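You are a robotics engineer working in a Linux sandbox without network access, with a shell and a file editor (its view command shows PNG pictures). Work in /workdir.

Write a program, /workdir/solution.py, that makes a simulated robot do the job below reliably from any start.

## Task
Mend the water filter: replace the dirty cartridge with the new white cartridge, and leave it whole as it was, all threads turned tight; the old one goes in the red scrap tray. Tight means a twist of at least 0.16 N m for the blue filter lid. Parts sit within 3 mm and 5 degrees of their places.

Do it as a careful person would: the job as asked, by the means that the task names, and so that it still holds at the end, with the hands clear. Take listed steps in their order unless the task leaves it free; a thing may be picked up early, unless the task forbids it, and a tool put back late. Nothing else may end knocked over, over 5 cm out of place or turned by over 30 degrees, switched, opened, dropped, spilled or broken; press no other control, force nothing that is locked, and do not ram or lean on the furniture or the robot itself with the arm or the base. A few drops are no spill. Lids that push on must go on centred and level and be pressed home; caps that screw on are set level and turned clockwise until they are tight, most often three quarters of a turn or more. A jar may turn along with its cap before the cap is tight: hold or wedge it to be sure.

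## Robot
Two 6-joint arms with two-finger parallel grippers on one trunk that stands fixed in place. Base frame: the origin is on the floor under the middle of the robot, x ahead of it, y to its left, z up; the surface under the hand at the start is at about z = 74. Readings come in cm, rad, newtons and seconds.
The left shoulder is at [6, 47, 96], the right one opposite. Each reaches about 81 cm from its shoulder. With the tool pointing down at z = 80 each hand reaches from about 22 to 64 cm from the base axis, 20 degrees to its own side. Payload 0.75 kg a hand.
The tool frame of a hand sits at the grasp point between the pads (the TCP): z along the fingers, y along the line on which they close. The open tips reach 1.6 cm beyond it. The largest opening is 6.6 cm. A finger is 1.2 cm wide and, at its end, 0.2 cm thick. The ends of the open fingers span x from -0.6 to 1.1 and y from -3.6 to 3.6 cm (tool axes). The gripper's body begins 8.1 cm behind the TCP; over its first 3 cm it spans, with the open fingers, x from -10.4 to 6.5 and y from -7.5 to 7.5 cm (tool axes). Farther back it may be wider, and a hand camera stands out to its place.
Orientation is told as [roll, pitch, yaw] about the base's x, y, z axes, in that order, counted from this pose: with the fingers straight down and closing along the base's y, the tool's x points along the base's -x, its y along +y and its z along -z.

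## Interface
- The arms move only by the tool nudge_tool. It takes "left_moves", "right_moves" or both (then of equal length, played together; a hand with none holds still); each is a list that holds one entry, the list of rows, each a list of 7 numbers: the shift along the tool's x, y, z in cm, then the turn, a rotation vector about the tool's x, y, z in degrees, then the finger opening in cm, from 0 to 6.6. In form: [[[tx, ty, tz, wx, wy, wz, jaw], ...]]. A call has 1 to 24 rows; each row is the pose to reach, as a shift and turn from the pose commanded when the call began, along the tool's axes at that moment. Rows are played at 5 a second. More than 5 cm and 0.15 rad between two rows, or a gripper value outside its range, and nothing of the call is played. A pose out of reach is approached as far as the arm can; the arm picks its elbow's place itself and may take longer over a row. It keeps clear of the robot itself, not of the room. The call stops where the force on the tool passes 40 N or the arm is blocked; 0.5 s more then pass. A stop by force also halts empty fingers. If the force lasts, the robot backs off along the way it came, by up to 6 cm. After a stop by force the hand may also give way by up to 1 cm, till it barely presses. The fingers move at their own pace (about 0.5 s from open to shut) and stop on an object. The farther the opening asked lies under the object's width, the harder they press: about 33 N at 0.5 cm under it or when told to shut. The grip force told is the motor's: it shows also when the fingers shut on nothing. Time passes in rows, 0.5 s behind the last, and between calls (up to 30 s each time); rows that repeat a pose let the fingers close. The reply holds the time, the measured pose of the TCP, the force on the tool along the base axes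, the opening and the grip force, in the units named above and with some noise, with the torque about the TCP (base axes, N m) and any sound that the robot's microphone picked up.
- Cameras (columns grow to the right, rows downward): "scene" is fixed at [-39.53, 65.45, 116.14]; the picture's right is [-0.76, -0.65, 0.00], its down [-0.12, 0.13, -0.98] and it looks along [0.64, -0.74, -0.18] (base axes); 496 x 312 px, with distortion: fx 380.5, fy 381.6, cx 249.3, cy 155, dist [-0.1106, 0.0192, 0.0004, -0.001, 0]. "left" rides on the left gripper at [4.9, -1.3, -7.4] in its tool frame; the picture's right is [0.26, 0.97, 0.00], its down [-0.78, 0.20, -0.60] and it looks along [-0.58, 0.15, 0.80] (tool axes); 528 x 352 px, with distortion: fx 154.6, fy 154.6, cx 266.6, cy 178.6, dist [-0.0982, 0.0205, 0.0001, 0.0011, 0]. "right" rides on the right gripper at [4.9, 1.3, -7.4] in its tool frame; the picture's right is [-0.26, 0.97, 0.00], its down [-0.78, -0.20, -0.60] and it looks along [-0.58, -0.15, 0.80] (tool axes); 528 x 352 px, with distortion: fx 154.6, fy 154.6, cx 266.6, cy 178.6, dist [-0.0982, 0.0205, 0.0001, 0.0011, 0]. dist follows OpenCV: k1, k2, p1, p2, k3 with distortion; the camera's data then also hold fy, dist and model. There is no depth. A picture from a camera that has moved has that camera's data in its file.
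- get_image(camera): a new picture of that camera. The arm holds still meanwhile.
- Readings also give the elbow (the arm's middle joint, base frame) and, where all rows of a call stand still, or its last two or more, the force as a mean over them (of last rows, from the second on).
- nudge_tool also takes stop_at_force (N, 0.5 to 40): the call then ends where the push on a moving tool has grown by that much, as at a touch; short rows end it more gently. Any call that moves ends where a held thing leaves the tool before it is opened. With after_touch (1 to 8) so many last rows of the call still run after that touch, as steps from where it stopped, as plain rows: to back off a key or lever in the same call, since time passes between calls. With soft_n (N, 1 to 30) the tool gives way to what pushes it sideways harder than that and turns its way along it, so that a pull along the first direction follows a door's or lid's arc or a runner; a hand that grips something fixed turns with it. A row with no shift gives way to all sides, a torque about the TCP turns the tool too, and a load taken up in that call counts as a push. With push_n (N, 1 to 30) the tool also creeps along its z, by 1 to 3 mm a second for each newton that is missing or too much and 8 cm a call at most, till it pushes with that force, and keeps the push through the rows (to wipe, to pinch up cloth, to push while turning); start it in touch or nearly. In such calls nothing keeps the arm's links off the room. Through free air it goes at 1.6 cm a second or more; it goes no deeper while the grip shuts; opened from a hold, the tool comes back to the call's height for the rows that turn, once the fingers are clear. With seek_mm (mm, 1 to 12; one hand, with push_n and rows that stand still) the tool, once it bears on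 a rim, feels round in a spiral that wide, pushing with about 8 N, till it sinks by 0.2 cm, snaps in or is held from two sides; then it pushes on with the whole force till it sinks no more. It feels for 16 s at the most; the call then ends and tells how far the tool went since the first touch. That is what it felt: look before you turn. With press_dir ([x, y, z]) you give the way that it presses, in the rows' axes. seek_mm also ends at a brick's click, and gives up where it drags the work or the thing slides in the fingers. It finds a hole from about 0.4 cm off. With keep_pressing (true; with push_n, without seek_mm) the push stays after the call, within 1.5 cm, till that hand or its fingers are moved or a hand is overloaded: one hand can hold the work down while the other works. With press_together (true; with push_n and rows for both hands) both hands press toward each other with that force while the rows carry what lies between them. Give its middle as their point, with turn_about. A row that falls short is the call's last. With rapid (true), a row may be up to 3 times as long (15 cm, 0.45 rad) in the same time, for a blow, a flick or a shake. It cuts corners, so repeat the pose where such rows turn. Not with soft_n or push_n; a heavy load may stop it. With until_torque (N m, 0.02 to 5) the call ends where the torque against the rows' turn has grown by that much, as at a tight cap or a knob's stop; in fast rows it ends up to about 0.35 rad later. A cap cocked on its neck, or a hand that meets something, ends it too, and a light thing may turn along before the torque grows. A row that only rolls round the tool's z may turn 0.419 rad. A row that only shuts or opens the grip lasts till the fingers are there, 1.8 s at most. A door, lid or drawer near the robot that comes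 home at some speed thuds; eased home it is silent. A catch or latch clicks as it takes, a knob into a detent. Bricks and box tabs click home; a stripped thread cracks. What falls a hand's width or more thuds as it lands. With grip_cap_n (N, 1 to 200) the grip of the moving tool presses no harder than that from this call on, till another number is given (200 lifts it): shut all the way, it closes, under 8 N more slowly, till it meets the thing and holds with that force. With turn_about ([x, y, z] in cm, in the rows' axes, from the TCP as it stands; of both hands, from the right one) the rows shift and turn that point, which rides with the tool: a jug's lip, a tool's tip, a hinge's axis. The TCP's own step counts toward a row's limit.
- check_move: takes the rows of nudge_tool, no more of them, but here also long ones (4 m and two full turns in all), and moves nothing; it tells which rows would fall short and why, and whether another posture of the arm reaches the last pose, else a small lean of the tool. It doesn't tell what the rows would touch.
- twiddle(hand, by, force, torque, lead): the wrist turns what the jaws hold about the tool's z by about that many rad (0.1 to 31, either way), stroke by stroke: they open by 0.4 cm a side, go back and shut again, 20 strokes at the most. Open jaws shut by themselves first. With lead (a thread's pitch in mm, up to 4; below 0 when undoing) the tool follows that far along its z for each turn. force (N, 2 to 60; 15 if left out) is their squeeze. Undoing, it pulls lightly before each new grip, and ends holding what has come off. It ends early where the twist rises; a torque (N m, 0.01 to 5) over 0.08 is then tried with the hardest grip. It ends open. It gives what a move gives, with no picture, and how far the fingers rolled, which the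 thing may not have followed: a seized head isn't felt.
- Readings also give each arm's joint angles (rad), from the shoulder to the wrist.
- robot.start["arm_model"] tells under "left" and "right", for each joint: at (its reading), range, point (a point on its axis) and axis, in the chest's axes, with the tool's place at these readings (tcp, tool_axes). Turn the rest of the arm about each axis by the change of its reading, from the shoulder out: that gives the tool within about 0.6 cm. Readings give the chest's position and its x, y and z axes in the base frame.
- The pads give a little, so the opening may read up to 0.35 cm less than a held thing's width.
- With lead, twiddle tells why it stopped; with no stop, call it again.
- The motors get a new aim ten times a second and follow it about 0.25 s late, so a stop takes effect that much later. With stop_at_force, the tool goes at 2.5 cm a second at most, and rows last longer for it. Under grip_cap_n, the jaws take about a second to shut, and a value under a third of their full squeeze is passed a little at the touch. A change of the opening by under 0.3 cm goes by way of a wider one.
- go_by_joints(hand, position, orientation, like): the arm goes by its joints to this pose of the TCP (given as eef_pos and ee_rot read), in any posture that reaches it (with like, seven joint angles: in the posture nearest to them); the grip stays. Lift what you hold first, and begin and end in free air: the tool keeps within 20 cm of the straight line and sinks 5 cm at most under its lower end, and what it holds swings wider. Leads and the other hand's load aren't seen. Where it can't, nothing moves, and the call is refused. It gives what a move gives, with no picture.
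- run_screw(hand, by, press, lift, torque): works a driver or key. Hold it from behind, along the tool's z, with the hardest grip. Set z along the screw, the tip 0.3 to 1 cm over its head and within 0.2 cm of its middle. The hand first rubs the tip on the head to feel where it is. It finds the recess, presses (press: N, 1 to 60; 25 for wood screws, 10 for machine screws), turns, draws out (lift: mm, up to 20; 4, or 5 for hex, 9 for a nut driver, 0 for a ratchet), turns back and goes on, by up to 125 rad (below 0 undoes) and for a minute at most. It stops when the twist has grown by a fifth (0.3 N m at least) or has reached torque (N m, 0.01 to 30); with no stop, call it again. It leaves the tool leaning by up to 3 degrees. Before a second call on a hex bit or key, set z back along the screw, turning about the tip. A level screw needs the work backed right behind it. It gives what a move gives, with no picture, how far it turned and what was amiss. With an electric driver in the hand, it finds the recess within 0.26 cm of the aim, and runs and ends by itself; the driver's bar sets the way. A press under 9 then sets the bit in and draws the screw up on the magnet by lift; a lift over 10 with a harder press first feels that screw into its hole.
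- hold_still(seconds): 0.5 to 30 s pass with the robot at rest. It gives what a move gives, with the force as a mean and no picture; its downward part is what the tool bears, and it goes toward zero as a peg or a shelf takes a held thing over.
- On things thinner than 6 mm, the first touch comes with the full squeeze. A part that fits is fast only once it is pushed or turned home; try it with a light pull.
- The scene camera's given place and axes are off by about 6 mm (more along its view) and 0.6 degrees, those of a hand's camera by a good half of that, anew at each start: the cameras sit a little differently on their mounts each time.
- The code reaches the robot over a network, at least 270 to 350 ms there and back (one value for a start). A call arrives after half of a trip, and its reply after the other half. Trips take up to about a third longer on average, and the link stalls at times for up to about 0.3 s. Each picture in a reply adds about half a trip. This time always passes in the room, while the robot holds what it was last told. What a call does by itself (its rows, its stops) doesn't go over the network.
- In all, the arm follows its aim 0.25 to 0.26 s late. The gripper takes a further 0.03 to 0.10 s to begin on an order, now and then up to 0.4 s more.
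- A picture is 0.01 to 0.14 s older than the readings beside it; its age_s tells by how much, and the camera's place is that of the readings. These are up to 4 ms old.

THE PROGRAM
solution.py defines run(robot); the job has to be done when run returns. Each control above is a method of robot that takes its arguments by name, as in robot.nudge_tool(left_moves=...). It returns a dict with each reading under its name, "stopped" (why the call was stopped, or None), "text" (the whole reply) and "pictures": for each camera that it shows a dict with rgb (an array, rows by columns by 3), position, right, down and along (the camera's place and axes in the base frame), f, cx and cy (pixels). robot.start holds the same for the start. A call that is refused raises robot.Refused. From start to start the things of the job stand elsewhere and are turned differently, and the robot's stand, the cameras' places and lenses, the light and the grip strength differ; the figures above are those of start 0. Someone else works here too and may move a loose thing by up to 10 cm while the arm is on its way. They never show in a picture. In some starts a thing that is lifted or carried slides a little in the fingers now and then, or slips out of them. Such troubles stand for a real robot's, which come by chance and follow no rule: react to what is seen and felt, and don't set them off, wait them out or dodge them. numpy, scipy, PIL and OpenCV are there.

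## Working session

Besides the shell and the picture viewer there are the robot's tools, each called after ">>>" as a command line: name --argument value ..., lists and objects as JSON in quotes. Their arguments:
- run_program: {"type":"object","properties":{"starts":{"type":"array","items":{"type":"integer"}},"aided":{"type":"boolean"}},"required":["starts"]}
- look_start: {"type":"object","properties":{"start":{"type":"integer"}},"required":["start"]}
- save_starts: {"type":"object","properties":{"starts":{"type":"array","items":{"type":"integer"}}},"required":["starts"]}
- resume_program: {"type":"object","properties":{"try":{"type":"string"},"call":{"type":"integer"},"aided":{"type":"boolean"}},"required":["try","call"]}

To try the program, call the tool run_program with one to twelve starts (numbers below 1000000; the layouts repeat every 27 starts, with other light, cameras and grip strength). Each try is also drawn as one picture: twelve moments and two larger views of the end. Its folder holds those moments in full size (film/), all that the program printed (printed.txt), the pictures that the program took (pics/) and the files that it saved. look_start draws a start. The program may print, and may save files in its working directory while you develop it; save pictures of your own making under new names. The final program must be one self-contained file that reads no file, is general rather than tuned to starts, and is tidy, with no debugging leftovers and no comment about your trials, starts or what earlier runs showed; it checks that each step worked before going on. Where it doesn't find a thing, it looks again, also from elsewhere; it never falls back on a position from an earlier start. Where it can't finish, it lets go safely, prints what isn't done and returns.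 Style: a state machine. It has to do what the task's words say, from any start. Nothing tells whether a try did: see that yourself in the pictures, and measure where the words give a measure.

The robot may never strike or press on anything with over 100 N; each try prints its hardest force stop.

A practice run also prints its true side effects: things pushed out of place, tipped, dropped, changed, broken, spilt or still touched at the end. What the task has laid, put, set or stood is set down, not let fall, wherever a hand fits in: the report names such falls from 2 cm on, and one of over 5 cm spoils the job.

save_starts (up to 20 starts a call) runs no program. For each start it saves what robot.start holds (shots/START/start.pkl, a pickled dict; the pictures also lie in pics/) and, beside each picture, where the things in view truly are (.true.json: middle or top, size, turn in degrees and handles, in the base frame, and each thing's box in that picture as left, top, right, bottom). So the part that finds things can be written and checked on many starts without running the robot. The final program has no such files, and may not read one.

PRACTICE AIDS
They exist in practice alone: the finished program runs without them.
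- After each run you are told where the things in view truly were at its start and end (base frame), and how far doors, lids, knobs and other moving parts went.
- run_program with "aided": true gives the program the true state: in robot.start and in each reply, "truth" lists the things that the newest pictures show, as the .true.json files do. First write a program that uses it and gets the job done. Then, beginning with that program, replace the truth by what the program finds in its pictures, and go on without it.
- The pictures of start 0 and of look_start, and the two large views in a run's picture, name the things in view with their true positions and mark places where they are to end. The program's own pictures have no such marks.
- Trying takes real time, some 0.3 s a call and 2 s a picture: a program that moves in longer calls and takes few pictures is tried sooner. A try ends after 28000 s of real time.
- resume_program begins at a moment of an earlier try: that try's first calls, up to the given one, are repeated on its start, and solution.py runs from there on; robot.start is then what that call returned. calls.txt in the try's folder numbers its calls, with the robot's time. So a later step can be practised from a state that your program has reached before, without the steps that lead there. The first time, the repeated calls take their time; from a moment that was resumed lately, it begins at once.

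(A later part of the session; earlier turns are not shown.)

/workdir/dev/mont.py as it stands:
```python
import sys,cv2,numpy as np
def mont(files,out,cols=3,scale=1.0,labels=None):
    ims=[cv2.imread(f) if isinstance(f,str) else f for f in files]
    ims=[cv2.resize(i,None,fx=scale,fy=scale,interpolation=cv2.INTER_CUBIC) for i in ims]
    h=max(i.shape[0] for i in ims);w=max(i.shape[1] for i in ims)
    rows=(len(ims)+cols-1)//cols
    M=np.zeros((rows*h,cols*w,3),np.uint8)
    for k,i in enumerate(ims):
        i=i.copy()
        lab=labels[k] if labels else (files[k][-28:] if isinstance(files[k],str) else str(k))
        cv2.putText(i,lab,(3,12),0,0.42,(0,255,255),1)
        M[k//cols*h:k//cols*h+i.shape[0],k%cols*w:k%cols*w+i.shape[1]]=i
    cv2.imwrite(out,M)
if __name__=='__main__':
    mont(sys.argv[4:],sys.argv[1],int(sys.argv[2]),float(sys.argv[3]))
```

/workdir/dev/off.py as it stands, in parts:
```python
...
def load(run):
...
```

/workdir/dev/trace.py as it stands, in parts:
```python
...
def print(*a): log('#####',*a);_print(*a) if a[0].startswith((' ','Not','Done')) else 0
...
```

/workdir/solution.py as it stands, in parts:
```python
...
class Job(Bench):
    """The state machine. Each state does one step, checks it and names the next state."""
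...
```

```bash
cd /workdir; sed -n 100,175p runs/041_start125/calls.txt | cut -c1-220; cat /tmp/t.py; cat dev/off.py; cat dev/res.py; cat dev/mk.sh
```

```text
100 199.9 s nudge_tool
101 201.2 s nudge_tool
102 202.6 s nudge_tool
103 203.9 s nudge_tool
104 205.1 s nudge_tool
105 206.4 s nudge_tool
106 208.0 s nudge_tool
107 210.4 s nudge_tool
108 211.5 s nudge_tool
109 212.9 s nudge_tool
110 214.0 s nudge_tool
111 217.3 s nudge_tool
112 217.6 s get_image
113 218.3 s get_image
114 220.4 s nudge_tool
115 221.5 s nudge_tool
116 221.8 s get_image
117 226.8 s nudge_tool
118 227.1 s get_image
119 229.0 s nudge_tool
120 230.7 s nudge_tool
121 234.7 s nudge_tool
122 236.6 s nudge_tool
123 238.3 s nudge_tool
124 240.1 s nudge_tool
125 245.8 s nudge_tool
126 248.5 s nudge_tool
127 248.8 s get_image
128 250.4 s nudge_tool
129 252.5 s nudge_tool
130 254.5 s nudge_tool
131 256.0 s nudge_tool
132 257.2 s nudge_tool
133 258.2 s nudge_tool
134 259.4 s nudge_tool
135 261.0 s nudge_tool
136 262.7 s nudge_tool
137 263.9 s nudge_tool
138 264.3 s get_image
139 265.1 s get_image
140 267.6 s nudge_tool
141 268.0 s get_image
142 274.0 s nudge_tool
143 276.1 s nudge_tool
144 276.4 s get_image
145 278.6 s nudge_tool
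146 279.6 s nudge_tool
147 280.9 s nudge_tool
148 282.2 s nudge_tool
149 283.9 s nudge_tool
150 286.4 s nudge_tool
151 287.9 s nudge_tool
152 288.2 s get_image
153 290.2 s nudge_tool
154 292.9 s nudge_tool
155 293.2 s get_image
156 294.7 s nudge_tool
157 296.8 s nudge_tool
158 298.2 s nudge_tool
159 299.2 s nudge_tool
160 300.3 s nudge_tool
161 301.3 s nudge_tool
162 302.4 s nudge_tool
163 304.0 s nudge_tool
164 305.7 s nudge_tool
165 307.0 s nudge_tool
166 307.3 s get_image
167 309.8 s nudge_tool
168 311.1 s nudge_tool
169 311.4 s get_image
170 312.9 s nudge_tool
171 314.6 s nudge_tool
172 314.9 s get_image
173 316.6 s nudge_tool
174 317.6 s nudge_tool
175 318.7 s nudge_tool
exec(open('/workdir/dev/off.py').read())
import json
from PIL import Image
L,J,V=load('040_start117');v0=V[158]
fs=sorted(glob.glob('runs/040_start117/pics/*_right.png'))
print('png diff',abs(np.array(Image.open(fs[-3]).convert('RGB'),float)-v0.rgb).max())
J=Job(types.SimpleNamespace(start=L[0][2]));ref=[V[i] for i in V if isinstance(i,int)]
fs=sorted(f for f in glob.glob('runs/039_start117/pics/*.png') if '/000' not in f)
def view(f,r):
    pic=json.load(open(f[:-3]+'json'));pic['rgb']=np.array(Image.open(f).convert('RGB'));side=r.arm.side
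    A=getattr(J,side);A.q=r.q;return View({**L[r.i][2]['pictures'][side],**pic},A)
vs=[view(f,r) for f,r in zip(fs[:13],ref)]
J.scan=lambda shift:vs;J.survey();print('survey tray',J.tray.pose.p,J.tray.pose.yaw/DEG)
A=J.right;A.opening,A.load,A.hold=v0.opening,J.old,v0.hold
v=view('runs/039_start117/pics/188_right.png',v0);J.check_hold(A,v);print(A.hold.p,A.hold.tilt/DEG)
_f=fit_pose
def fit_pose(*a,**k):
    r=_f(*a,**k);print('  ',a[2].p,round(a[2].yaw/DEG),r[0].p,round(r[1],2));return r
print(J.tray.spots([v],74,J.tray.pose.p));J.locate(A,J.tray,[v]);print(J.tray.pose.p)
"offline helpers"
import glob,pickle,sys,time,types
sys.path.insert(0,'/workdir/dev')
from mont import mont
for _f in sorted(glob.glob('/workdir/src/[1-8]*.py')): exec(compile(open(_f).read(),_f,'exec'))
np.set_printoptions(precision=2,suppress=True,linewidth=200)
NAMES={'housing':'water filter housing','lid':'blue filter lid','centring cap':'yellow centring cap','new cartridge':'white cartridge','old cartridge':'dirty cartridge','cap holder':'cap holder','scrap tray':'red scrap tray'}
def load(run):
    "log, a Job (arms at the end), views by call number"
    L=pickle.load(open(f'/workdir/runs/{run}/log.pkl','rb'));rob=types.SimpleNamespace(start=L[0][2])
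    J=Job(rob);arms={a.side:a for a in J.arms};V={};T={t.name:t for t in J.things};truth={}
    for i,(n,k,o,s) in enumerate(L):
        for side,(e,l,h) in (s or {}).items():
            a=arms[side];a.errors=e;a.load=l and T[l];a.hold=h and Pose(*h)
        if 'clock' in o:
            for a in arms.values(): a.read(o)
        truth={**truth,**{t['name']:t for t in o.get('truth',[])}}
        for c,p in o['pictures'].items():
            v=View(p,arms.get(c));v.truth=truth;v.i=i;V[i if i else c]=v
    return L,J,V
def draw(v,parts,size=70,scale=4,centre=None):
    c=np.rint(v.project(np.vstack([p[0] for p in parts]).mean(0) if centre is None else centre)).astype(int)
    M=np.float32([[scale,0,-(c[0]-size)*scale],[0,scale,-(c[1]-size)*scale]])
    im=cv2.warpAffine(v.rgb[...,::-1].astype(np.uint8),M,(2*size*scale,)*2,flags=cv2.INTER_CUBIC)
    for p in parts:
        for u in outline(v,p[0],3.)[1]: cv2.circle(im,tuple(np.rint(np.clip((u-c+size)*scale,-9999,9999)).astype(int).tolist()),1,(0,255,0),-1)
    if v.arm:
        m=cv2.warpAffine(free_pixels(v),M,(2*size*scale,)*2);im[abs(m-.5)<.15]=(0,0,255)
    return im
def show(v,thing,pose=None,px=360):
    pose=pose or thing.pose;parts=[(pose(p.points),) for p in thing.parts if p.contrast is not None] or [(pose(rings((5,1.5))),)]
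    uv=v.project(np.vstack([p[0] for p in parts]));size=int(np.clip(np.ptp(uv,axis=0).max()*.7+8,20,150))
    return cv2.resize(draw(v,parts,size,max(1,int(round(px/2/size)))),(px,px),interpolation=cv2.INTER_AREA)
def calls(run,a,b,names=(),side='right'):
    L,J,V=load(run);A=getattr(J,side)
    for i in range(len(L)):
        n,k,o,s=L[i]
        if s:A.errors=s[side][0]
        if 'clock' in o:A.read(o)
        if a<=i<=b:
            P=A.pose();tr={t['name']:t for t in o.get('truth',[])};mv=k.get(side+'_moves')
            print(i,n[:5],o.get('clock'),{x:y for x,y in k.items() if 'moves' not in x},mv and (len(mv[0]),np.array(mv[0][-1])),P.p,'y%.0f l%.1f F%s T%.2f j%.2f'%(P.yaw/DEG,180-P.tilt/DEG,o.get(side+'_ft_force'),A.twist,A.opening),
              [(tr[NAMES[x]]['centre'],tr[NAMES[x]]['yaw'],tr[NAMES[x]]['tilt']) for x in names if NAMES[x] in tr])
    return L,J,V
def sheet(ims,cols,out='/workdir/view/a.png'):
    ims=list(ims)
    while len(ims)%cols: ims.append(np.zeros_like(ims[0]))
    cv2.imwrite(out,np.vstack([np.hstack(ims[i:i+cols]) for i in range(0,len(ims),cols)]))
def bgr(v): return np.ascontiguousarray(v.rgb[...,::-1].astype(np.uint8))
def surveyed(run):
    L,J,V=load(run)
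    for a in J.arms:a.load=None;a.read(L[0][2])
    J.table.views=vs=[V[i] for i in V if not isinstance(i,str) and i<=29]
    for v in vs:v.follow_model()
    J.table.adjust(1)
    for t in J.housing,J.new,J.holder,J.tray:t.find(vs,[74.],avoid=J.housing if t is not J.housing else None)
    return L,J,V
def ortho(J):
    acc=0
    for v in J.table.views:
        ray=v.p-Table.GRID;w=(ray[...,2:]/np.linalg.norm(ray,axis=2,keepdims=True))**6;f=free_pixels(v)[...,None]
        acc=acc+w*sample(np.dstack([v.rgb[...,::-1]*f,f]),v.project(Table.GRID))
    return np.ascontiguousarray((acc[...,:3]/(acc[...,3:]+1e-6)).astype(np.uint8))
"python3 dev/res.py run call state [extra.py]: build a solution.py that resumes in that state"
import pickle,sys,os,base64,zlib,numpy as np
run,call,state=sys.argv[1],int(sys.argv[2]),sys.argv[3]
L=pickle.load(open(f'/workdir/runs/{run}/log.pkl','rb'));arms=L[min(call+1,len(L)-1)][3];truth={}
for n,k,o,s in L[:call+1]: truth.update({t['name']:t for t in o.get('truth',[])})
snap=room=None
if os.path.exists(f'/workdir/runs/{run}/snap.pkl'):
    S,room=pickle.load(open(f'/workdir/runs/{run}/snap.pkl','rb'));snap=S[min(call+1,len(L)-1)];room=room.astype(np.float16)
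st0=dict(L[0][2]);st0['pictures']={k:{**p,'rgb':p['rgb'][:9,:9]} for k,p in st0['pictures'].items()};st0=base64.b64encode(pickle.dumps(st0))
blob=base64.b64encode(zlib.compress(pickle.dumps((arms,truth,snap,room))))
os.system('cd /workdir && sh dev/mk.sh')
open('/workdir/solution.py','a').write(f'''
import base64,zlib
def resumed(J):
    arms,truth,snap,room=pickle.loads(zlib.decompress(base64.b64decode({blob!r})))
    T={{t.name:t for t in J.things}}
    for k in truth: TRUTH.setdefault(k,truth[k])
    for a in J.arms:
        e,l,h=arms[a.side];a.errors=e;a.load=l and T[l];a.hold=h and Pose(*h);a.width=a.opening;a.jaw=0 if l else OPEN
        if snap: a.lag,_,a.width=snap[3][a.side]
    for t in J.things:
        if snap: t.pose=snap[0][t.name] and Pose(*snap[0][t.name])
        else:
            u=truth.get(NAMES[t.name]);t.pose=u and upright(at(u['centre'],u['foot_top_z'][0]+(.9 if t is J.cap else 0)),u['yaw']*DEG)
    J.room=np.full(Table.GRID.shape[:2],20.) if room is None else room.astype(float)
    if snap: J.wound,J.drawn=snap[1:3]
    return J.{state}
Job.survey=resumed
def init2(s,r):
    now=r.start;r.start=pickle.loads(base64.b64decode({st0!r}));LOG[0]=('start',{{}},r.start,None);init(s,r)
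    for a in s.arms:a.read(now)
Job.__init__=init2
'''+(open(sys.argv[4]).read() if len(sys.argv)>4 else ''))
# sh dev/mk.sh        -> traced build;  sh dev/mk.sh final -> tidy build
if [ "$1" = final ]; then cat src/[1-8]*.py > solution.py; else cat src/[1-8]*.py dev/trace.py > solution.py; fi
python3 -c "import ast;ast.parse(open('solution.py').read())"
```

View /workdir/runs/041_start125/film.png

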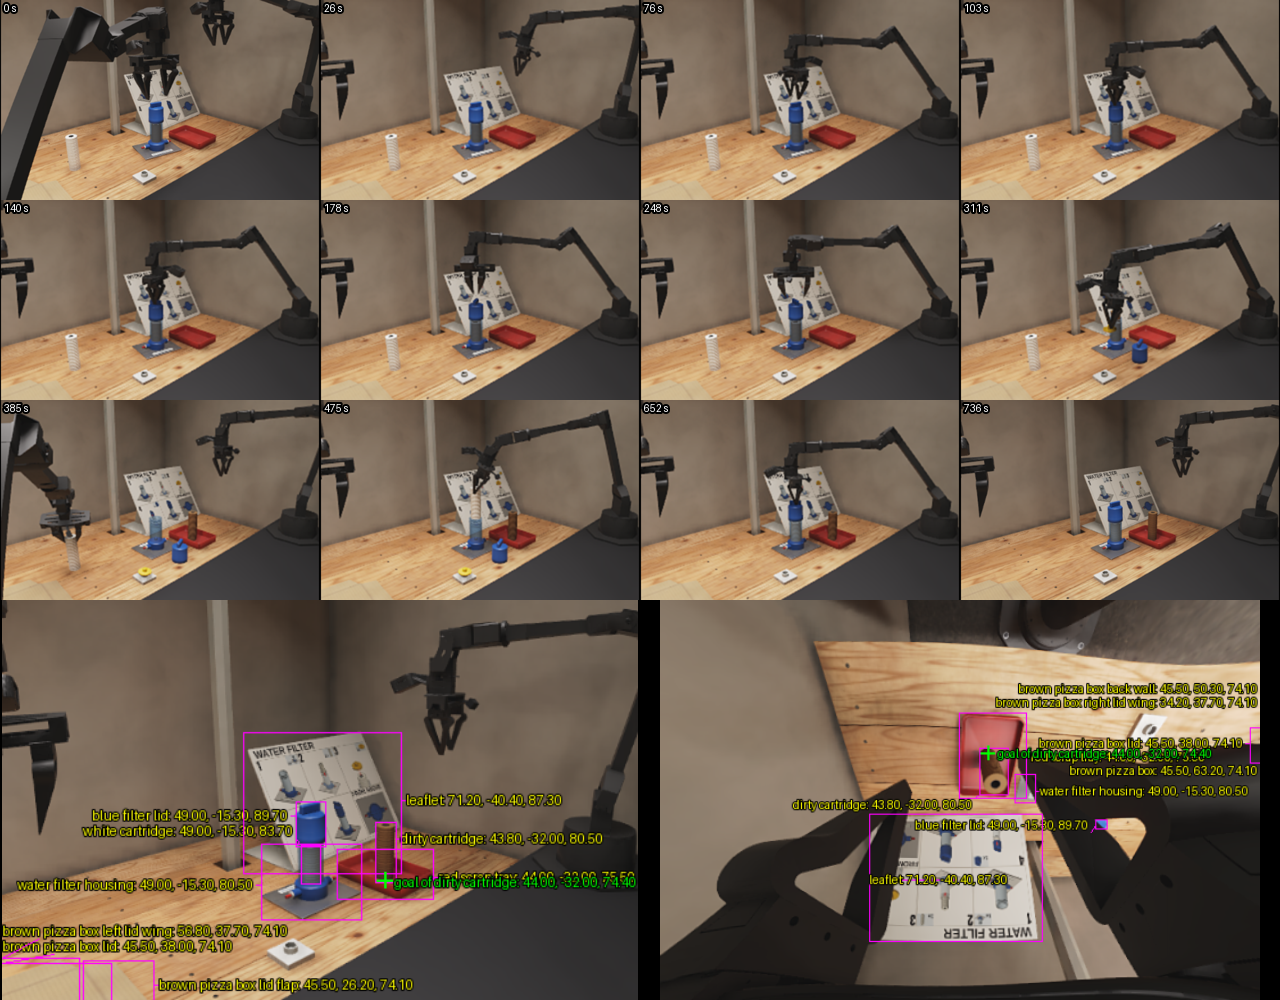

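```bash
cd /workdir; grep -n get_image runs/041_start125/calls.txt | sed -n 14,45p | awk '{print $1,$2}' | tr '\n' ';'; echo; python3 - <<'E'
import glob,cv2,numpy as np,json
fs=sorted(f for f in glob.glob('runs/041_start125/pics/*.png') if '/000' not in f)
calls=[l.split() for l in open('runs/041_start125/calls.txt') if 'get_image' in l]
ims=[]
for f,c in list(zip(fs,calls))[22:38]:
    im=cv2.imread(f);j=json.load(open(f[:-3]+'json'))
    print(f,c,j['position'])
    cv2.putText(im,f.split('/')[-1]+' '+c[0]+' '+c[1],(5,20),0,.6,(0,255,255),2);ims.append(cv2.resize(im,(396,264)))
cv2.imwrite('view/a.png',np.vstack([np.hstack(ims[i:i+4]) for i in range(0,16,4)]))
E
cat src/20_arm*
```

```text
32:32 65.4;33:33 66.1;36:36 69.6;38:38 76.4;46:46 96.6;54:54 114.2;63:63 132.7;72:72 151.4;80:80 169.0;88:88 182.7;97:97 196.3;98:98 197.2;112:112 217.6;113:113 218.3;116:116 221.8;118:118 227.1;127:127 248.8;138:138 264.3;139:139 265.1;141:141 268.0;144:144 276.4;152:152 288.2;155:155 293.2;166:166 307.3;169:169 311.4;172:172 314.9;184:184 330.5;188:188 336.4;195:195 346.1;197:197 350.1;200:200 353.4;203:203 357.5;
runs/041_start125/pics/110_right.png ['88', '182.7', 's', 'get_image'] [49.7, -21.77, 102.39]
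runs/041_start125/pics/120_right.png ['97', '196.3', 's', 'get_image'] [49.43, -21.95, 98.18]
runs/041_start125/pics/121_right.png ['98', '197.2', 's', 'get_image'] [49.44, -21.94, 98.23]
runs/041_start125/pics/137_right.png ['112', '217.6', 's', 'get_image'] [41.66, -31.1, 106.06]
runs/041_start125/pics/138_right.png ['113', '218.3', 's', 'get_image'] [41.65, -31.11, 106.06]
runs/041_start125/pics/141_right.png ['116', '221.8', 's', 'get_image'] [44.05, -16.91, 105.67]
runs/041_start125/pics/144_right.png ['118', '227.1', 's', 'get_image'] [47.43, -10.25, 104.76]
runs/041_start125/pics/155_right.png ['127', '248.8', 's', 'get_image'] [45.06, -9.34, 102.72]
runs/041_start125/pics/167_right.png ['138', '264.3', 's', 'get_image'] [44.84, -9.47, 98.02]
runs/041_start125/pics/168_right.png ['139', '265.1', 's', 'get_image'] [44.85, -9.46, 98.09]
runs/041_start125/pics/170_right.png ['141', '268.0', 's', 'get_image'] [44.83, -9.56, 102.74]
runs/041_start125/pics/173_right.png ['144', '276.4', 's', 'get_image'] [33.67, -21.33, 86.51]
runs/041_start125/pics/182_right.png ['152', '288.2', 's', 'get_image'] [33.95, -21.42, 90.2]
runs/041_start125/pics/185_right.png ['155', '293.2', 's', 'get_image'] [43.21, -17.45, 103.09]
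runs/041_start125/pics/197_right.png ['166', '307.3', 's', 'get_image'] [43.35, -17.42, 101.23]
runs/041_start125/pics/201_right.png ['169', '311.4', 's', 'get_image'] [30.83, -4.91, 98.88]
# ---------------------------------------------------------------- arms

class Chain:
    """The nominal kinematics of an arm."""

    def __init__(self, start, side):
        model = start["arm_model"][side]
        origin, axes = np.array(start["chest position"]), np.array(start["chest axes"])
        self.used = [i for i, axis in enumerate(model["axis"]) if norm(axis) > 0.5]
        self.zero = np.array(model["at"])[self.used]
        self.limits = np.array(model["range"])[self.used]
        self.points = np.array(model["point"])[self.used] @ axes + origin
        self.axes = np.array(model["axis"])[self.used] @ axes
        self.axes /= np.linalg.norm(self.axes, axis=1, keepdims=True)
        self.tcp = np.array(model["tcp"]) @ axes + origin
        self.tool = Rotation.from_matrix((np.array(model["tool_axes"]) @ axes).T).as_matrix()

    def forward(self, q):
        """The tool's pose and the Jacobian."""
        rot, shift, axes, points = np.eye(3), np.zeros(3), [], []
        for axis, point, angle in zip(self.axes, self.points, q - self.zero):
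            axes.append(rot @ axis)
            points.append(rot @ point + shift)
            rot = rot @ turn(axis * angle)
            shift = points[-1] - rot @ point
        p = rot @ self.tcp + shift
        return Pose(p, rot @ self.tool), np.vstack([np.cross(axes, p - np.array(points)).T, np.array(axes).T])

    def inverse(self, goal, q):
        """The joint angles for a pose, found from q, and by how many cm they miss it."""
        q = np.array(q, float)
        for _ in range(50):
            now, jac = self.forward(q)
            error = np.r_[goal.p - now.p, 20 * turn_vector(goal.rot @ now.rot.T)]
            if norm(error) < 1e-3:
                break
            jac[3:] *= 20
            step = np.linalg.solve(jac.T @ jac + 0.2 * np.eye(6), jac.T @ error)
            q += step / max(1, abs(step).max() / 0.3)
            q = np.r_[np.clip(q, *self.limits.T)[:5], wrap(q[5])]
        return q, norm(error) + 20 * norm(q - np.clip(q, *self.limits.T))


class Arm:
    """An arm with soft, sticky joints, moved by the true pose of its tool."""

    STICKING = np.array([0.10, 0.85, 0.35, 0.12, 0.22, 0.25]) * DEG
    SAG = np.array([0.0, -0.5, -0.3, 0.0, 0.0, 0.0]) * DEG
    STRETCH, WRIST = 59.3, [0, 0, -20.0]

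    def __init__(self, robot, side):
        self.robot, self.side = robot, side
        self.chain = Chain(robot.start, side)
        self.shoulder = self.chain.points[1]
        self.errors = np.zeros(12)  # joint offsets, then shift and turn of the camera on its mount
        self.lag = np.zeros(6)      # by how much each joint's aim leads it
        self.jaw = OPEN
        self.load = None            # the thing in the hand
        self.hold = None            # the tool's pose in that thing's frame
        self.width = 0.0            # the opening at which it was gripped
        self.read(robot.start)
        self.mount = self.pose().inverse() @ View(robot.start["pictures"][side])

    def read(self, reply):
        self.stopped = reply.get("stopped")
        rot = Rotation.from_euler("xyz", reply[self.side + "_ee_rot"]).as_matrix() @ FINGERS_DOWN
        q = np.array(reply[self.side + "_joint angles"])[self.chain.used]
        self.q = self.chain.inverse(Pose(reply[self.side + "_eef_pos"], rot), q)[0]
        self.opening = reply[self.side + "_opening"]
        self.push = reply[self.side + "_ft_force"][2]
        self.twist = reply[self.side + "_ft_torque"][2]

    def pose(self, q=None):
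        return self.chain.forward((self.q if q is None else q) + self.errors[:6])[0]

    def camera(self, q, errors):
        mount = Pose(self.mount.p + errors[6:9], turn(errors[9:]) @ self.mount.rot)
        return self.chain.forward(q + errors[:6])[0] @ mount

    def joints(self, goal, near=None):
        q, miss = self.chain.inverse(goal, (self.q if near is None else near) + self.errors[:6])
        return q - self.errors[:6], miss

    def heading(self, p):
        return np.arctan2(p[1] - self.shoulder[1], p[0] - self.shoulder[0])

    def drawn_in(self, goal):
        """The pose, shifted toward the shoulder at its own height as far as the arm's length needs."""
        out = goal(self.WRIST) - self.shoulder
        excess = norm(out[:2]) - np.sqrt(self.STRETCH ** 2 - out[2] ** 2)
        return Pose(goal.p - at(out, 0) * max(excess, 0) / norm(out[:2]), goal.rot)

    def reaches(self, goal):
        q, miss = self.joints(goal)
        return miss < 0.02 and q[4] > 0.25 and norm(goal(self.WRIST) - self.shoulder) < self.STRETCH

    def aim(self):
        return self.q + self.lag + self.SAG

    def send(self, rows, **options):
        rows = [np.r_[row, self.jaw].round(4).tolist() for row in rows]
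        self.read(self.robot.nudge_tool(**{self.side + "_moves": [rows]}, **options))

    def play(self, aims):
        """Send joint aims as rows."""
        origin = self.chain.forward(self.aim())[0].inverse()
        steps = [origin @ self.chain.forward(aim)[0] for aim in aims]
        self.send([np.r_[step.p, turn_vector(step.rot) / DEG] for step in steps])
        self.lag = np.clip(aims[-1] - self.SAG - self.q, -self.STICKING, self.STICKING)
        if self.load and self.opening < 0.6 * self.width:
            self.load, lost = None, self.load
            lost.pose = upright(at(self.pose().p, lost.level()))
            raise Trouble(f"the {lost.name} slipped out of the hand")
        if self.stopped:
            raise Trouble(f"the {self.side} arm was stopped: {self.stopped}")

    def move(self, goal, step=3.0, swing=0.11):
        """Go straight to a pose, leading each joint by what its friction holds back."""
        start, end = self.pose(), self.joints(self.drawn_in(goal))[0]
        way = [self.pose(q).rot for q in np.linspace(self.q, end, 9)]
        spin = 8 * max(norm(turn_vector(a @ b.T)) for a, b in zip(way, way[1:]))
        count = int(np.ceil(max(norm(goal.p - start.p) / step, spin / swing, 1)))
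        q, lag, aims = self.q, self.lag, [self.aim()]
        for part in np.arange(1, count + 1) / count:
            guide = self.q + (end - self.q) * part
            between = Pose(start.p + (goal.p - start.p) * part, self.pose(guide).rot)
            new, miss = self.joints(self.drawn_in(between), guide)
            if miss > 0.6:
                raise Trouble(f"the {self.side} arm cannot reach {goal.p.round(1)}")
            share = np.clip((abs(new - q) - 0.05 * DEG / count) / (0.1 * DEG), 0, 1)
            lag = lag + share * (np.sign(new - q) * self.STICKING - lag)
            q, aim = new, new + lag + self.SAG
            row = self.pose(aims[-1]).inverse() @ self.pose(aim)
            pieces = 1 + int(max(norm(row.p) / 4.8, norm(turn_vector(row.rot)) / 0.145))
            aims += list(np.linspace(aims[-1], aim, pieces + 1)[1:])
        for first in range(1, len(aims), 24):
            self.play(aims[first:first + 24])

    def settle(self, goal, point=(0, 0, 0), within=0.1, height=0.25):
        """Correct the pose until a point of the tool is where that pose would have it."""
        for attempt in range(12):
            now = self.pose()
            error, slack = goal(point) - now(point), 1 + attempt / 8
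            if max(norm(error[:2]) / within, abs(error[2]) / height,
                   norm(turn_vector(goal.rot @ now.rot.T)) / DEG) < slack:
                return
            self.move(goal, step=0.8)
        raise Trouble(f"the {self.side} hand does not come to rest at {goal.p.round(1)}")

    def rise(self, z, step=1.0):
        """Go straight up to height z."""
        goal = self.pose().level(z)
        for _ in range(3):
            if self.pose().p[2] < z - 0.5:
                self.move(goal, step)

    def lower(self, goal, step=0.5):
        """Sink toward a pose in short steps, until there or held up; tells how far above it the tool stays."""
        gap, stalls = self.pose().p[2] - goal.p[2], 0
        while gap > 0.1 and stalls < 3:
            way = min(step, gap + 0.1)
            self.move(goal.raised(gap - way), step=0.4)
            before, gap = gap, self.pose().p[2] - goal.p[2]
            stalls = stalls + 1 if before - gap < 0.3 * way else 0
            if self.push > (7 if stalls else 11):
                break
        return gap

    def roll(self, angle, per_row, **options):
        """Turn the wrist, clockwise from above where the angle is positive."""
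        count = min(int(np.ceil(abs(angle) / per_row)), 23)
        self.send([[0, 0, 0, 0, 0, part * angle / DEG] for part in np.linspace(0, 1, count + 1)], **options)
        self.lag[5] = 0

    def grip(self, jaw):
        self.jaw = jaw
        self.send(np.zeros((3, 6)))

    def let_go(self):
        """Open a little and stop bearing down, so that the fingertips drag nothing along."""
        self.load, self.jaw = None, min(1.6 * self.width, OPEN)
        self.send([np.r_[0.8 * UP @ self.pose().rot, 0, 0, 0]] * 4)
        self.lag = np.zeros(6)

    def look(self):
        return View(self.robot.get_image(camera=self.side)["pictures"][self.side], self)
```

View /workdir/view/a.png

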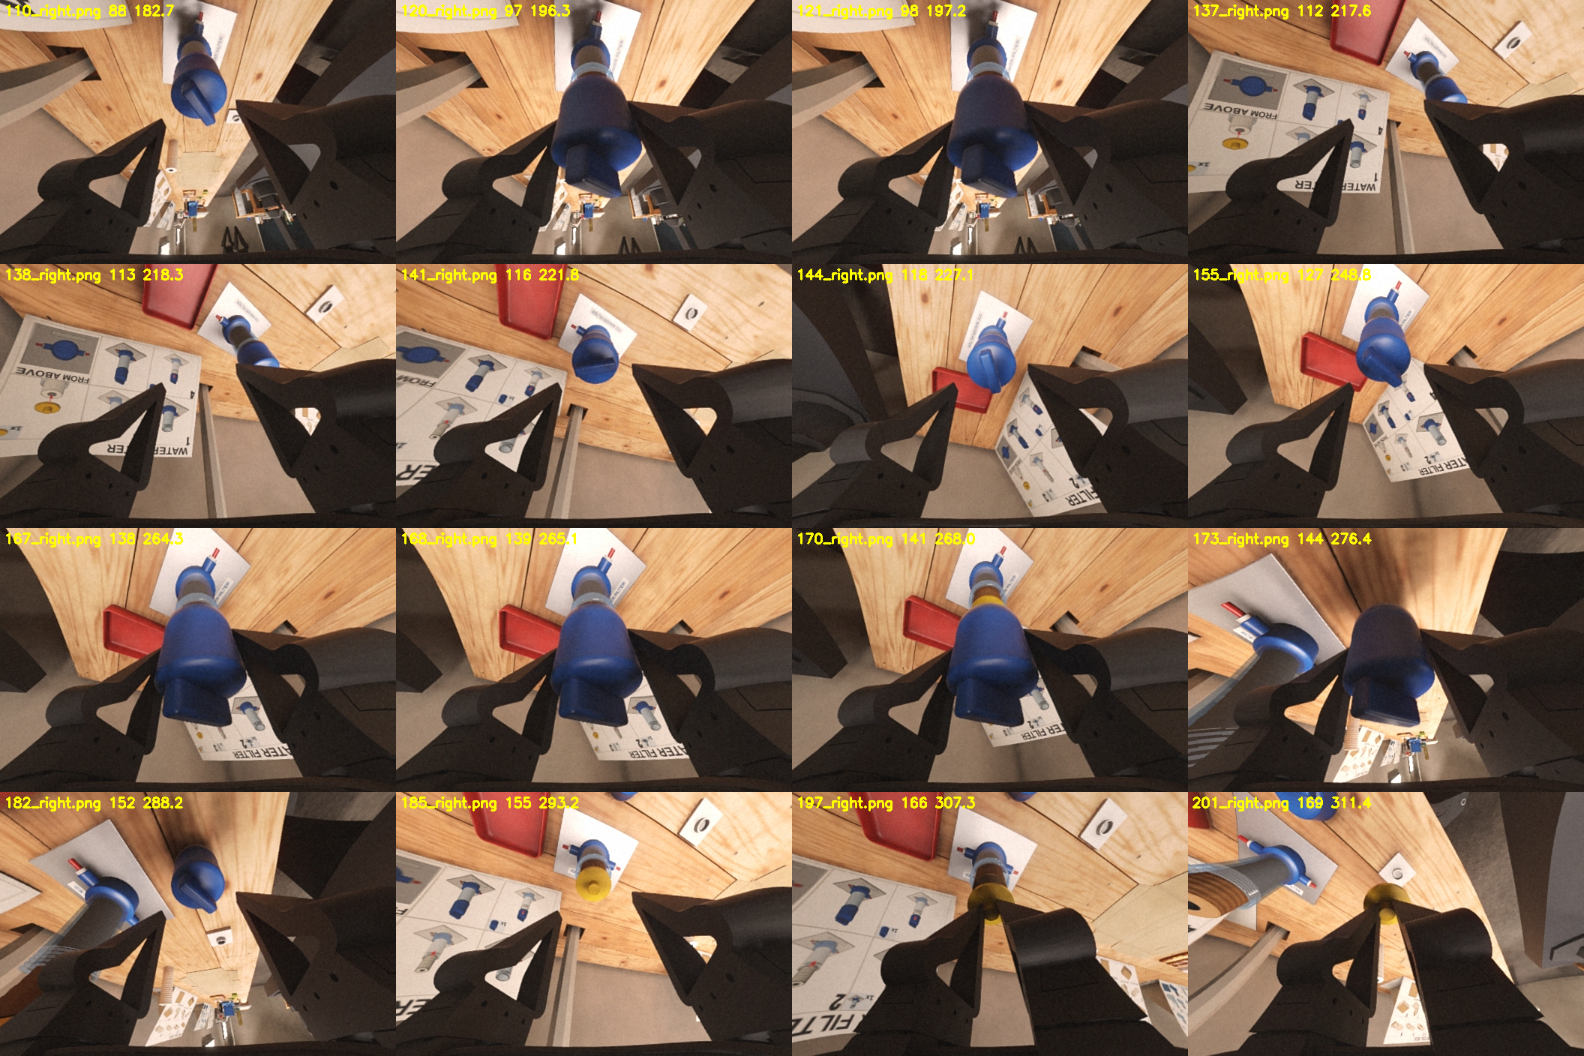

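```bash
cd /workdir; for f in runs/*/printed.txt; do n=$(grep -c '^unscrew' $f); m=$(grep -c '^park_lid' $f); if [ $n -gt 1 ] && [ $m -gt 1 ]; then echo $f $n $m; fi; done; ls -d runs/0[3-4]*/log.pkl | awk -F/ '{print $2}' | tr '\n' ' '; echo; cat dev/trace.py; cat dev/fault.py; sh dev/mk.sh
cat >> solution.py <<'E'
Job.park_cap=lambda s:None
E
```

```text
runs/041_start125/printed.txt 2 2
032_start89 032_start96 033_start89 034_start75 034_start77 034_start83 034_start84 034_start91 034_start95 036_start102 036_start103 036_start106 036_start109 037_start102 037_start63 037_start68 037_start91 038_start102 038_start63 038_start68 038_start91 040_start117 

# ---- dev tracing
import pickle,traceback,time
LOG=[];OUT=[];TRUTH={};SNAP={}
np.set_printoptions(precision=2,suppress=True,linewidth=200)
NAMES={'housing':'water filter housing','lid':'blue filter lid','centring cap':'yellow centring cap','new cartridge':'white cartridge','old cartridge':'dirty cartridge','cap holder':'cap holder','scrap tray':'red scrap tray'}
NAMES.update({'fallen '+k:v for k,v in NAMES.items()})
def log(*a): OUT.append(f'[{len(LOG)-1}] '+' '.join(map(str,a)))
_print=print
def print(*a): log('#####',*a);_print(*a) if a[0].startswith((' ','Not','Done')) else 0
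class Rec:
    def __init__(s,robot):
        s.r=robot; s.start=robot.start; s.Refused=robot.Refused; LOG.append(('start',{},robot.start,None)); s.note(robot.start)
    def note(s,o):
        for t in o.get('truth',[]): TRUTH[t['name']]=t
    def __getattr__(s,n):
        def f(**k):
            o=getattr(s.r,n)(**k); J=JOB[0]
            LOG.append((n,k,o,{a.side:(a.errors,a.load and a.load.name,a.hold and (a.hold.p,a.hold.rot)) for a in J.arms})); s.note(o); SNAP[len(LOG)-1]=({t.name:t.pose and (t.pose.p,t.pose.rot) for t in J.things},J.wound,J.drawn.copy(),{a.side:(a.lag,a.jaw,a.width) for a in J.arms})
            ex=[l for l in o.get('text','').split('\n') if not l.startswith(('left_','right_','chest','clock','head','stops so')) and 'joints allow' not in l]
            if ex and n!='get_image': log('TEXT',ex)
            return o
        return f
def vs(thing,pose):
    t=TRUTH.get(NAMES[thing.name]);s='%s %s y%.0f t%.1f'%(thing.name,pose.p,pose.yaw/DEG,pose.tilt/DEG)
    if t: s+=' | err %s y%s t%s'%(pose(UP*(.3 if thing.name=='centring cap' else thing.height/2))-t['centre'],t['yaw'],t['tilt'])
    return s
def st(A):
    P=A.pose();return '%s %s y%.0f l%.1f Fz%.0f Tz%.2f j%.2f'%(A.side[0],P.p,P.yaw/DEG,180-P.tilt/DEG,A.push,A.twist,A.opening)
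def tru(thing):
    t=TRUTH.get(NAMES[thing.name]);return '%s%s y%s t%s'%(thing.name[:3],t['centre'],t['yaw'],t['tilt']) if t else ''
def hook(cls,name,after):
    f=getattr(cls,name)
    def g(*a,**k):
        n=len(LOG);r=f(*a,**k);log(name,after(r,len(LOG)-n,*a));return r
    g.__name__=name;setattr(cls,name,g)
SH=[0];_fit=fit_pose
def fit_pose(*a,**k):
    r=_fit(*a,**k);SH.append(round(float(r[1]),2));return r
def shares():
    s=SH[1:];del SH[1:];return s[-6:]
hook(Thing,'find',lambda r,n,t,*a:(vs(t,t.pose) if r else t.name+' NOT FOUND')+' %s'%shares()[1::2])
hook(Thing,'measure',lambda r,n,t,*a:(vs(t,t.pose) if r else t.name+' NOT THERE')+' %s'%shares())
hook(Bench,'check_hold',lambda r,n,b,A,*a:vs(A.load,A.pose()@A.hold.inverse())+' hold %s l%.1f %s'%(A.hold.p,180-A.hold.tilt/DEG,shares()))
hook(Bench,'seize',lambda r,n,b,A,t,*a:'n%d '%n+st(A)+' hold %s '%A.hold.p+tru(t))
hook(Arm,'lower',lambda r,n,A,*a:'n%d gap %.2f '%(n,r)+st(A)+' '+(tru(A.load) if A.load else ''))
hook(Arm,'roll',lambda r,n,A,*a:'%.0f '%(a[0]/DEG)+st(A)+' '+tru(JOB[0].lid)+' '+tru(JOB[0].housing))
hook(Bench,'release',lambda r,n,b,A,*a:'n%d '%n+st(A))
JOB=[];_init=Job.__init__
def init(s,r): JOB.append(s);_init(s,r)
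Job.__init__=init
_run=run
def run(robot):
    try: _run(Rec(robot))
    except Exception: log(traceback.format_exc());_print(traceback.format_exc()[-600:])
    finally:
        log('END',*[tru(t) for t in JOB[0].things])
        pickle.dump(LOG,open('log.pkl','wb'));pickle.dump((SNAP,JOB[0].room),open('snap.pkl','wb'));open('dev.txt','w').write('\n'.join(OUT)+'\n')

# ---- dev: false alarms
FR=[];FN=Counter();_play=Arm.play;_conf=Bench.confirm
def chance(p):
    if not FR: FR.append(np.random.default_rng(int(abs(sum(LOG[0][2]['right_eef_pos']))*100)+SEED))
    key=JOB[0].step.__name__
    if FR[0].random()<p*WEIGHT.get(key,1) and FN[key]<1 and not any(f.name=='recover' for f in traceback.extract_stack()):
        FN[key]+=1;raise Trouble('fake in '+'/'.join(f.name for f in traceback.extract_stack() if f.name in dir(Job)+dir(Arm)))
def play2(s,a): _play(s,a);chance(ODDS)
def conf2(s,*a,**k): _conf(s,*a,**k);chance(.4)
Arm.play=play2;Bench.confirm=conf2
```

>>> run_program --starts '[125]' --aided true

```text
start 125: the program ran to its end; ended at 217 s after 114 calls; force stops 0; side effects: none; picture: runs/042_start125/film.png
truly, at the start (base frame, cm): water filter housing middle [48.1, -15.0, 80.5], turned -104.0 degrees; white cartridge middle [56.4, 15.9, 80.1], turned 140.0 degrees; blue filter lid middle [48.1, -15.0, 89.7], turned -104.0 degrees; dirty cartridge middle [48.1, -15.0, 83.7], turned -104.0 degrees; scrap tray top [44.0, -32.0, 74.4], turned -90.0 degrees; cap holder middle [35.0, 2.0, 75.1], turned -90.0 degrees; brown pizza box lid flap middle [45.5, 26.2, 74.1], turned to 0.0 degrees (shut 90.0, open 0.0); red scrap tray middle [44.0, -32.0, 75.5], turned -90.0 degrees
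truly, at the end (base frame, cm): water filter housing middle [48.3, -15.0, 80.5], turned -104.0 degrees; white cartridge middle [56.4, 15.9, 80.1], turned 140.0 degrees; yellow centring cap middle [48.3, -15.0, 90.1], turned -104.0 degrees; blue filter lid middle [35.6, -11.0, 77.8], turned -95.0 degrees; dirty cartridge middle [48.3, -15.0, 83.7], turned -104.0 degrees; scrap tray top [44.0, -32.0, 74.4], turned -90.0 degrees; cap holder middle [35.0, 2.0, 75.1], turned -90.0 degrees; red scrap tray middle [44.0, -32.0, 75.5], turned -90.0 degrees; brown pizza box right lid wing middle [34.2, 37.7, 74.1], turned to 0.0 degrees (shut 90.0, open 0.0); brown pizza box lid middle [45.5, 38.0, 74.1], turned to 0.0 degrees (shut 90.0, open 0.0); brown pizza box right back ear middle [33.2, 50.4, 74.1], turned to 0.0 degrees (shut 90.0, open 0.0); brown pizza box back wall middle [45.5, 50.3, 74.1], turned to -0.0 degrees (shut 90.0, open 0.0); brown pizza box lid flap middle [45.5, 26.2, 74.1], turned to 0.0 degrees (shut 90.0, open 0.0); brown pizza box left lid wing middle [56.8, 37.7, 74.1], turned to 0.0 degrees (shut 90.0, open 0.0); brown pizza box right side middle [33.2, 63.2, 74.1], turned to 0.0 degrees (shut 90.0, open 0.0); brown pizza box left back ear middle [57.8, 50.4, 74.1], turned to 0.0 degrees (shut 90.0, open 0.0)
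truly, parts that move: brown pizza box lid flap turns from 90 (shut) to 0 (open) degrees: 0 at the start, 0 to 0 on the way, 0 at the end; brown pizza box right lid wing turns from 90 (shut) to 0 (open) degrees: 0 at the start, 0 to 0 on the way, 0 at the end; brown pizza box lid turns from 90 (shut) to 0 (open) degrees: 0 at the start, 0 to 0 on the way, 0 at the end; brown pizza box left lid wing turns from 90 (shut) to 0 (open) degrees: 0 at the start, 0 to 0 on the way, 0 at the end; brown pizza box back wall turns from 90 (shut) to 0 (open) degrees: -0 at the start, -0 to -0 on the way, -0 at the end; brown pizza box left back ear turns from 90 (shut) to 0 (open) degrees: 0 at the start, 0 to 0 on the way, 0 at the end; brown pizza box right back ear turns from 90 (shut) to 0 (open) degrees: 0 at the start, 0 to 0 on the way, 0 at the end; brown pizza box right side turns from 90 (shut) to 0 (open) degrees: 0 at the start, 0 to 0 on the way, 0 at the end
```

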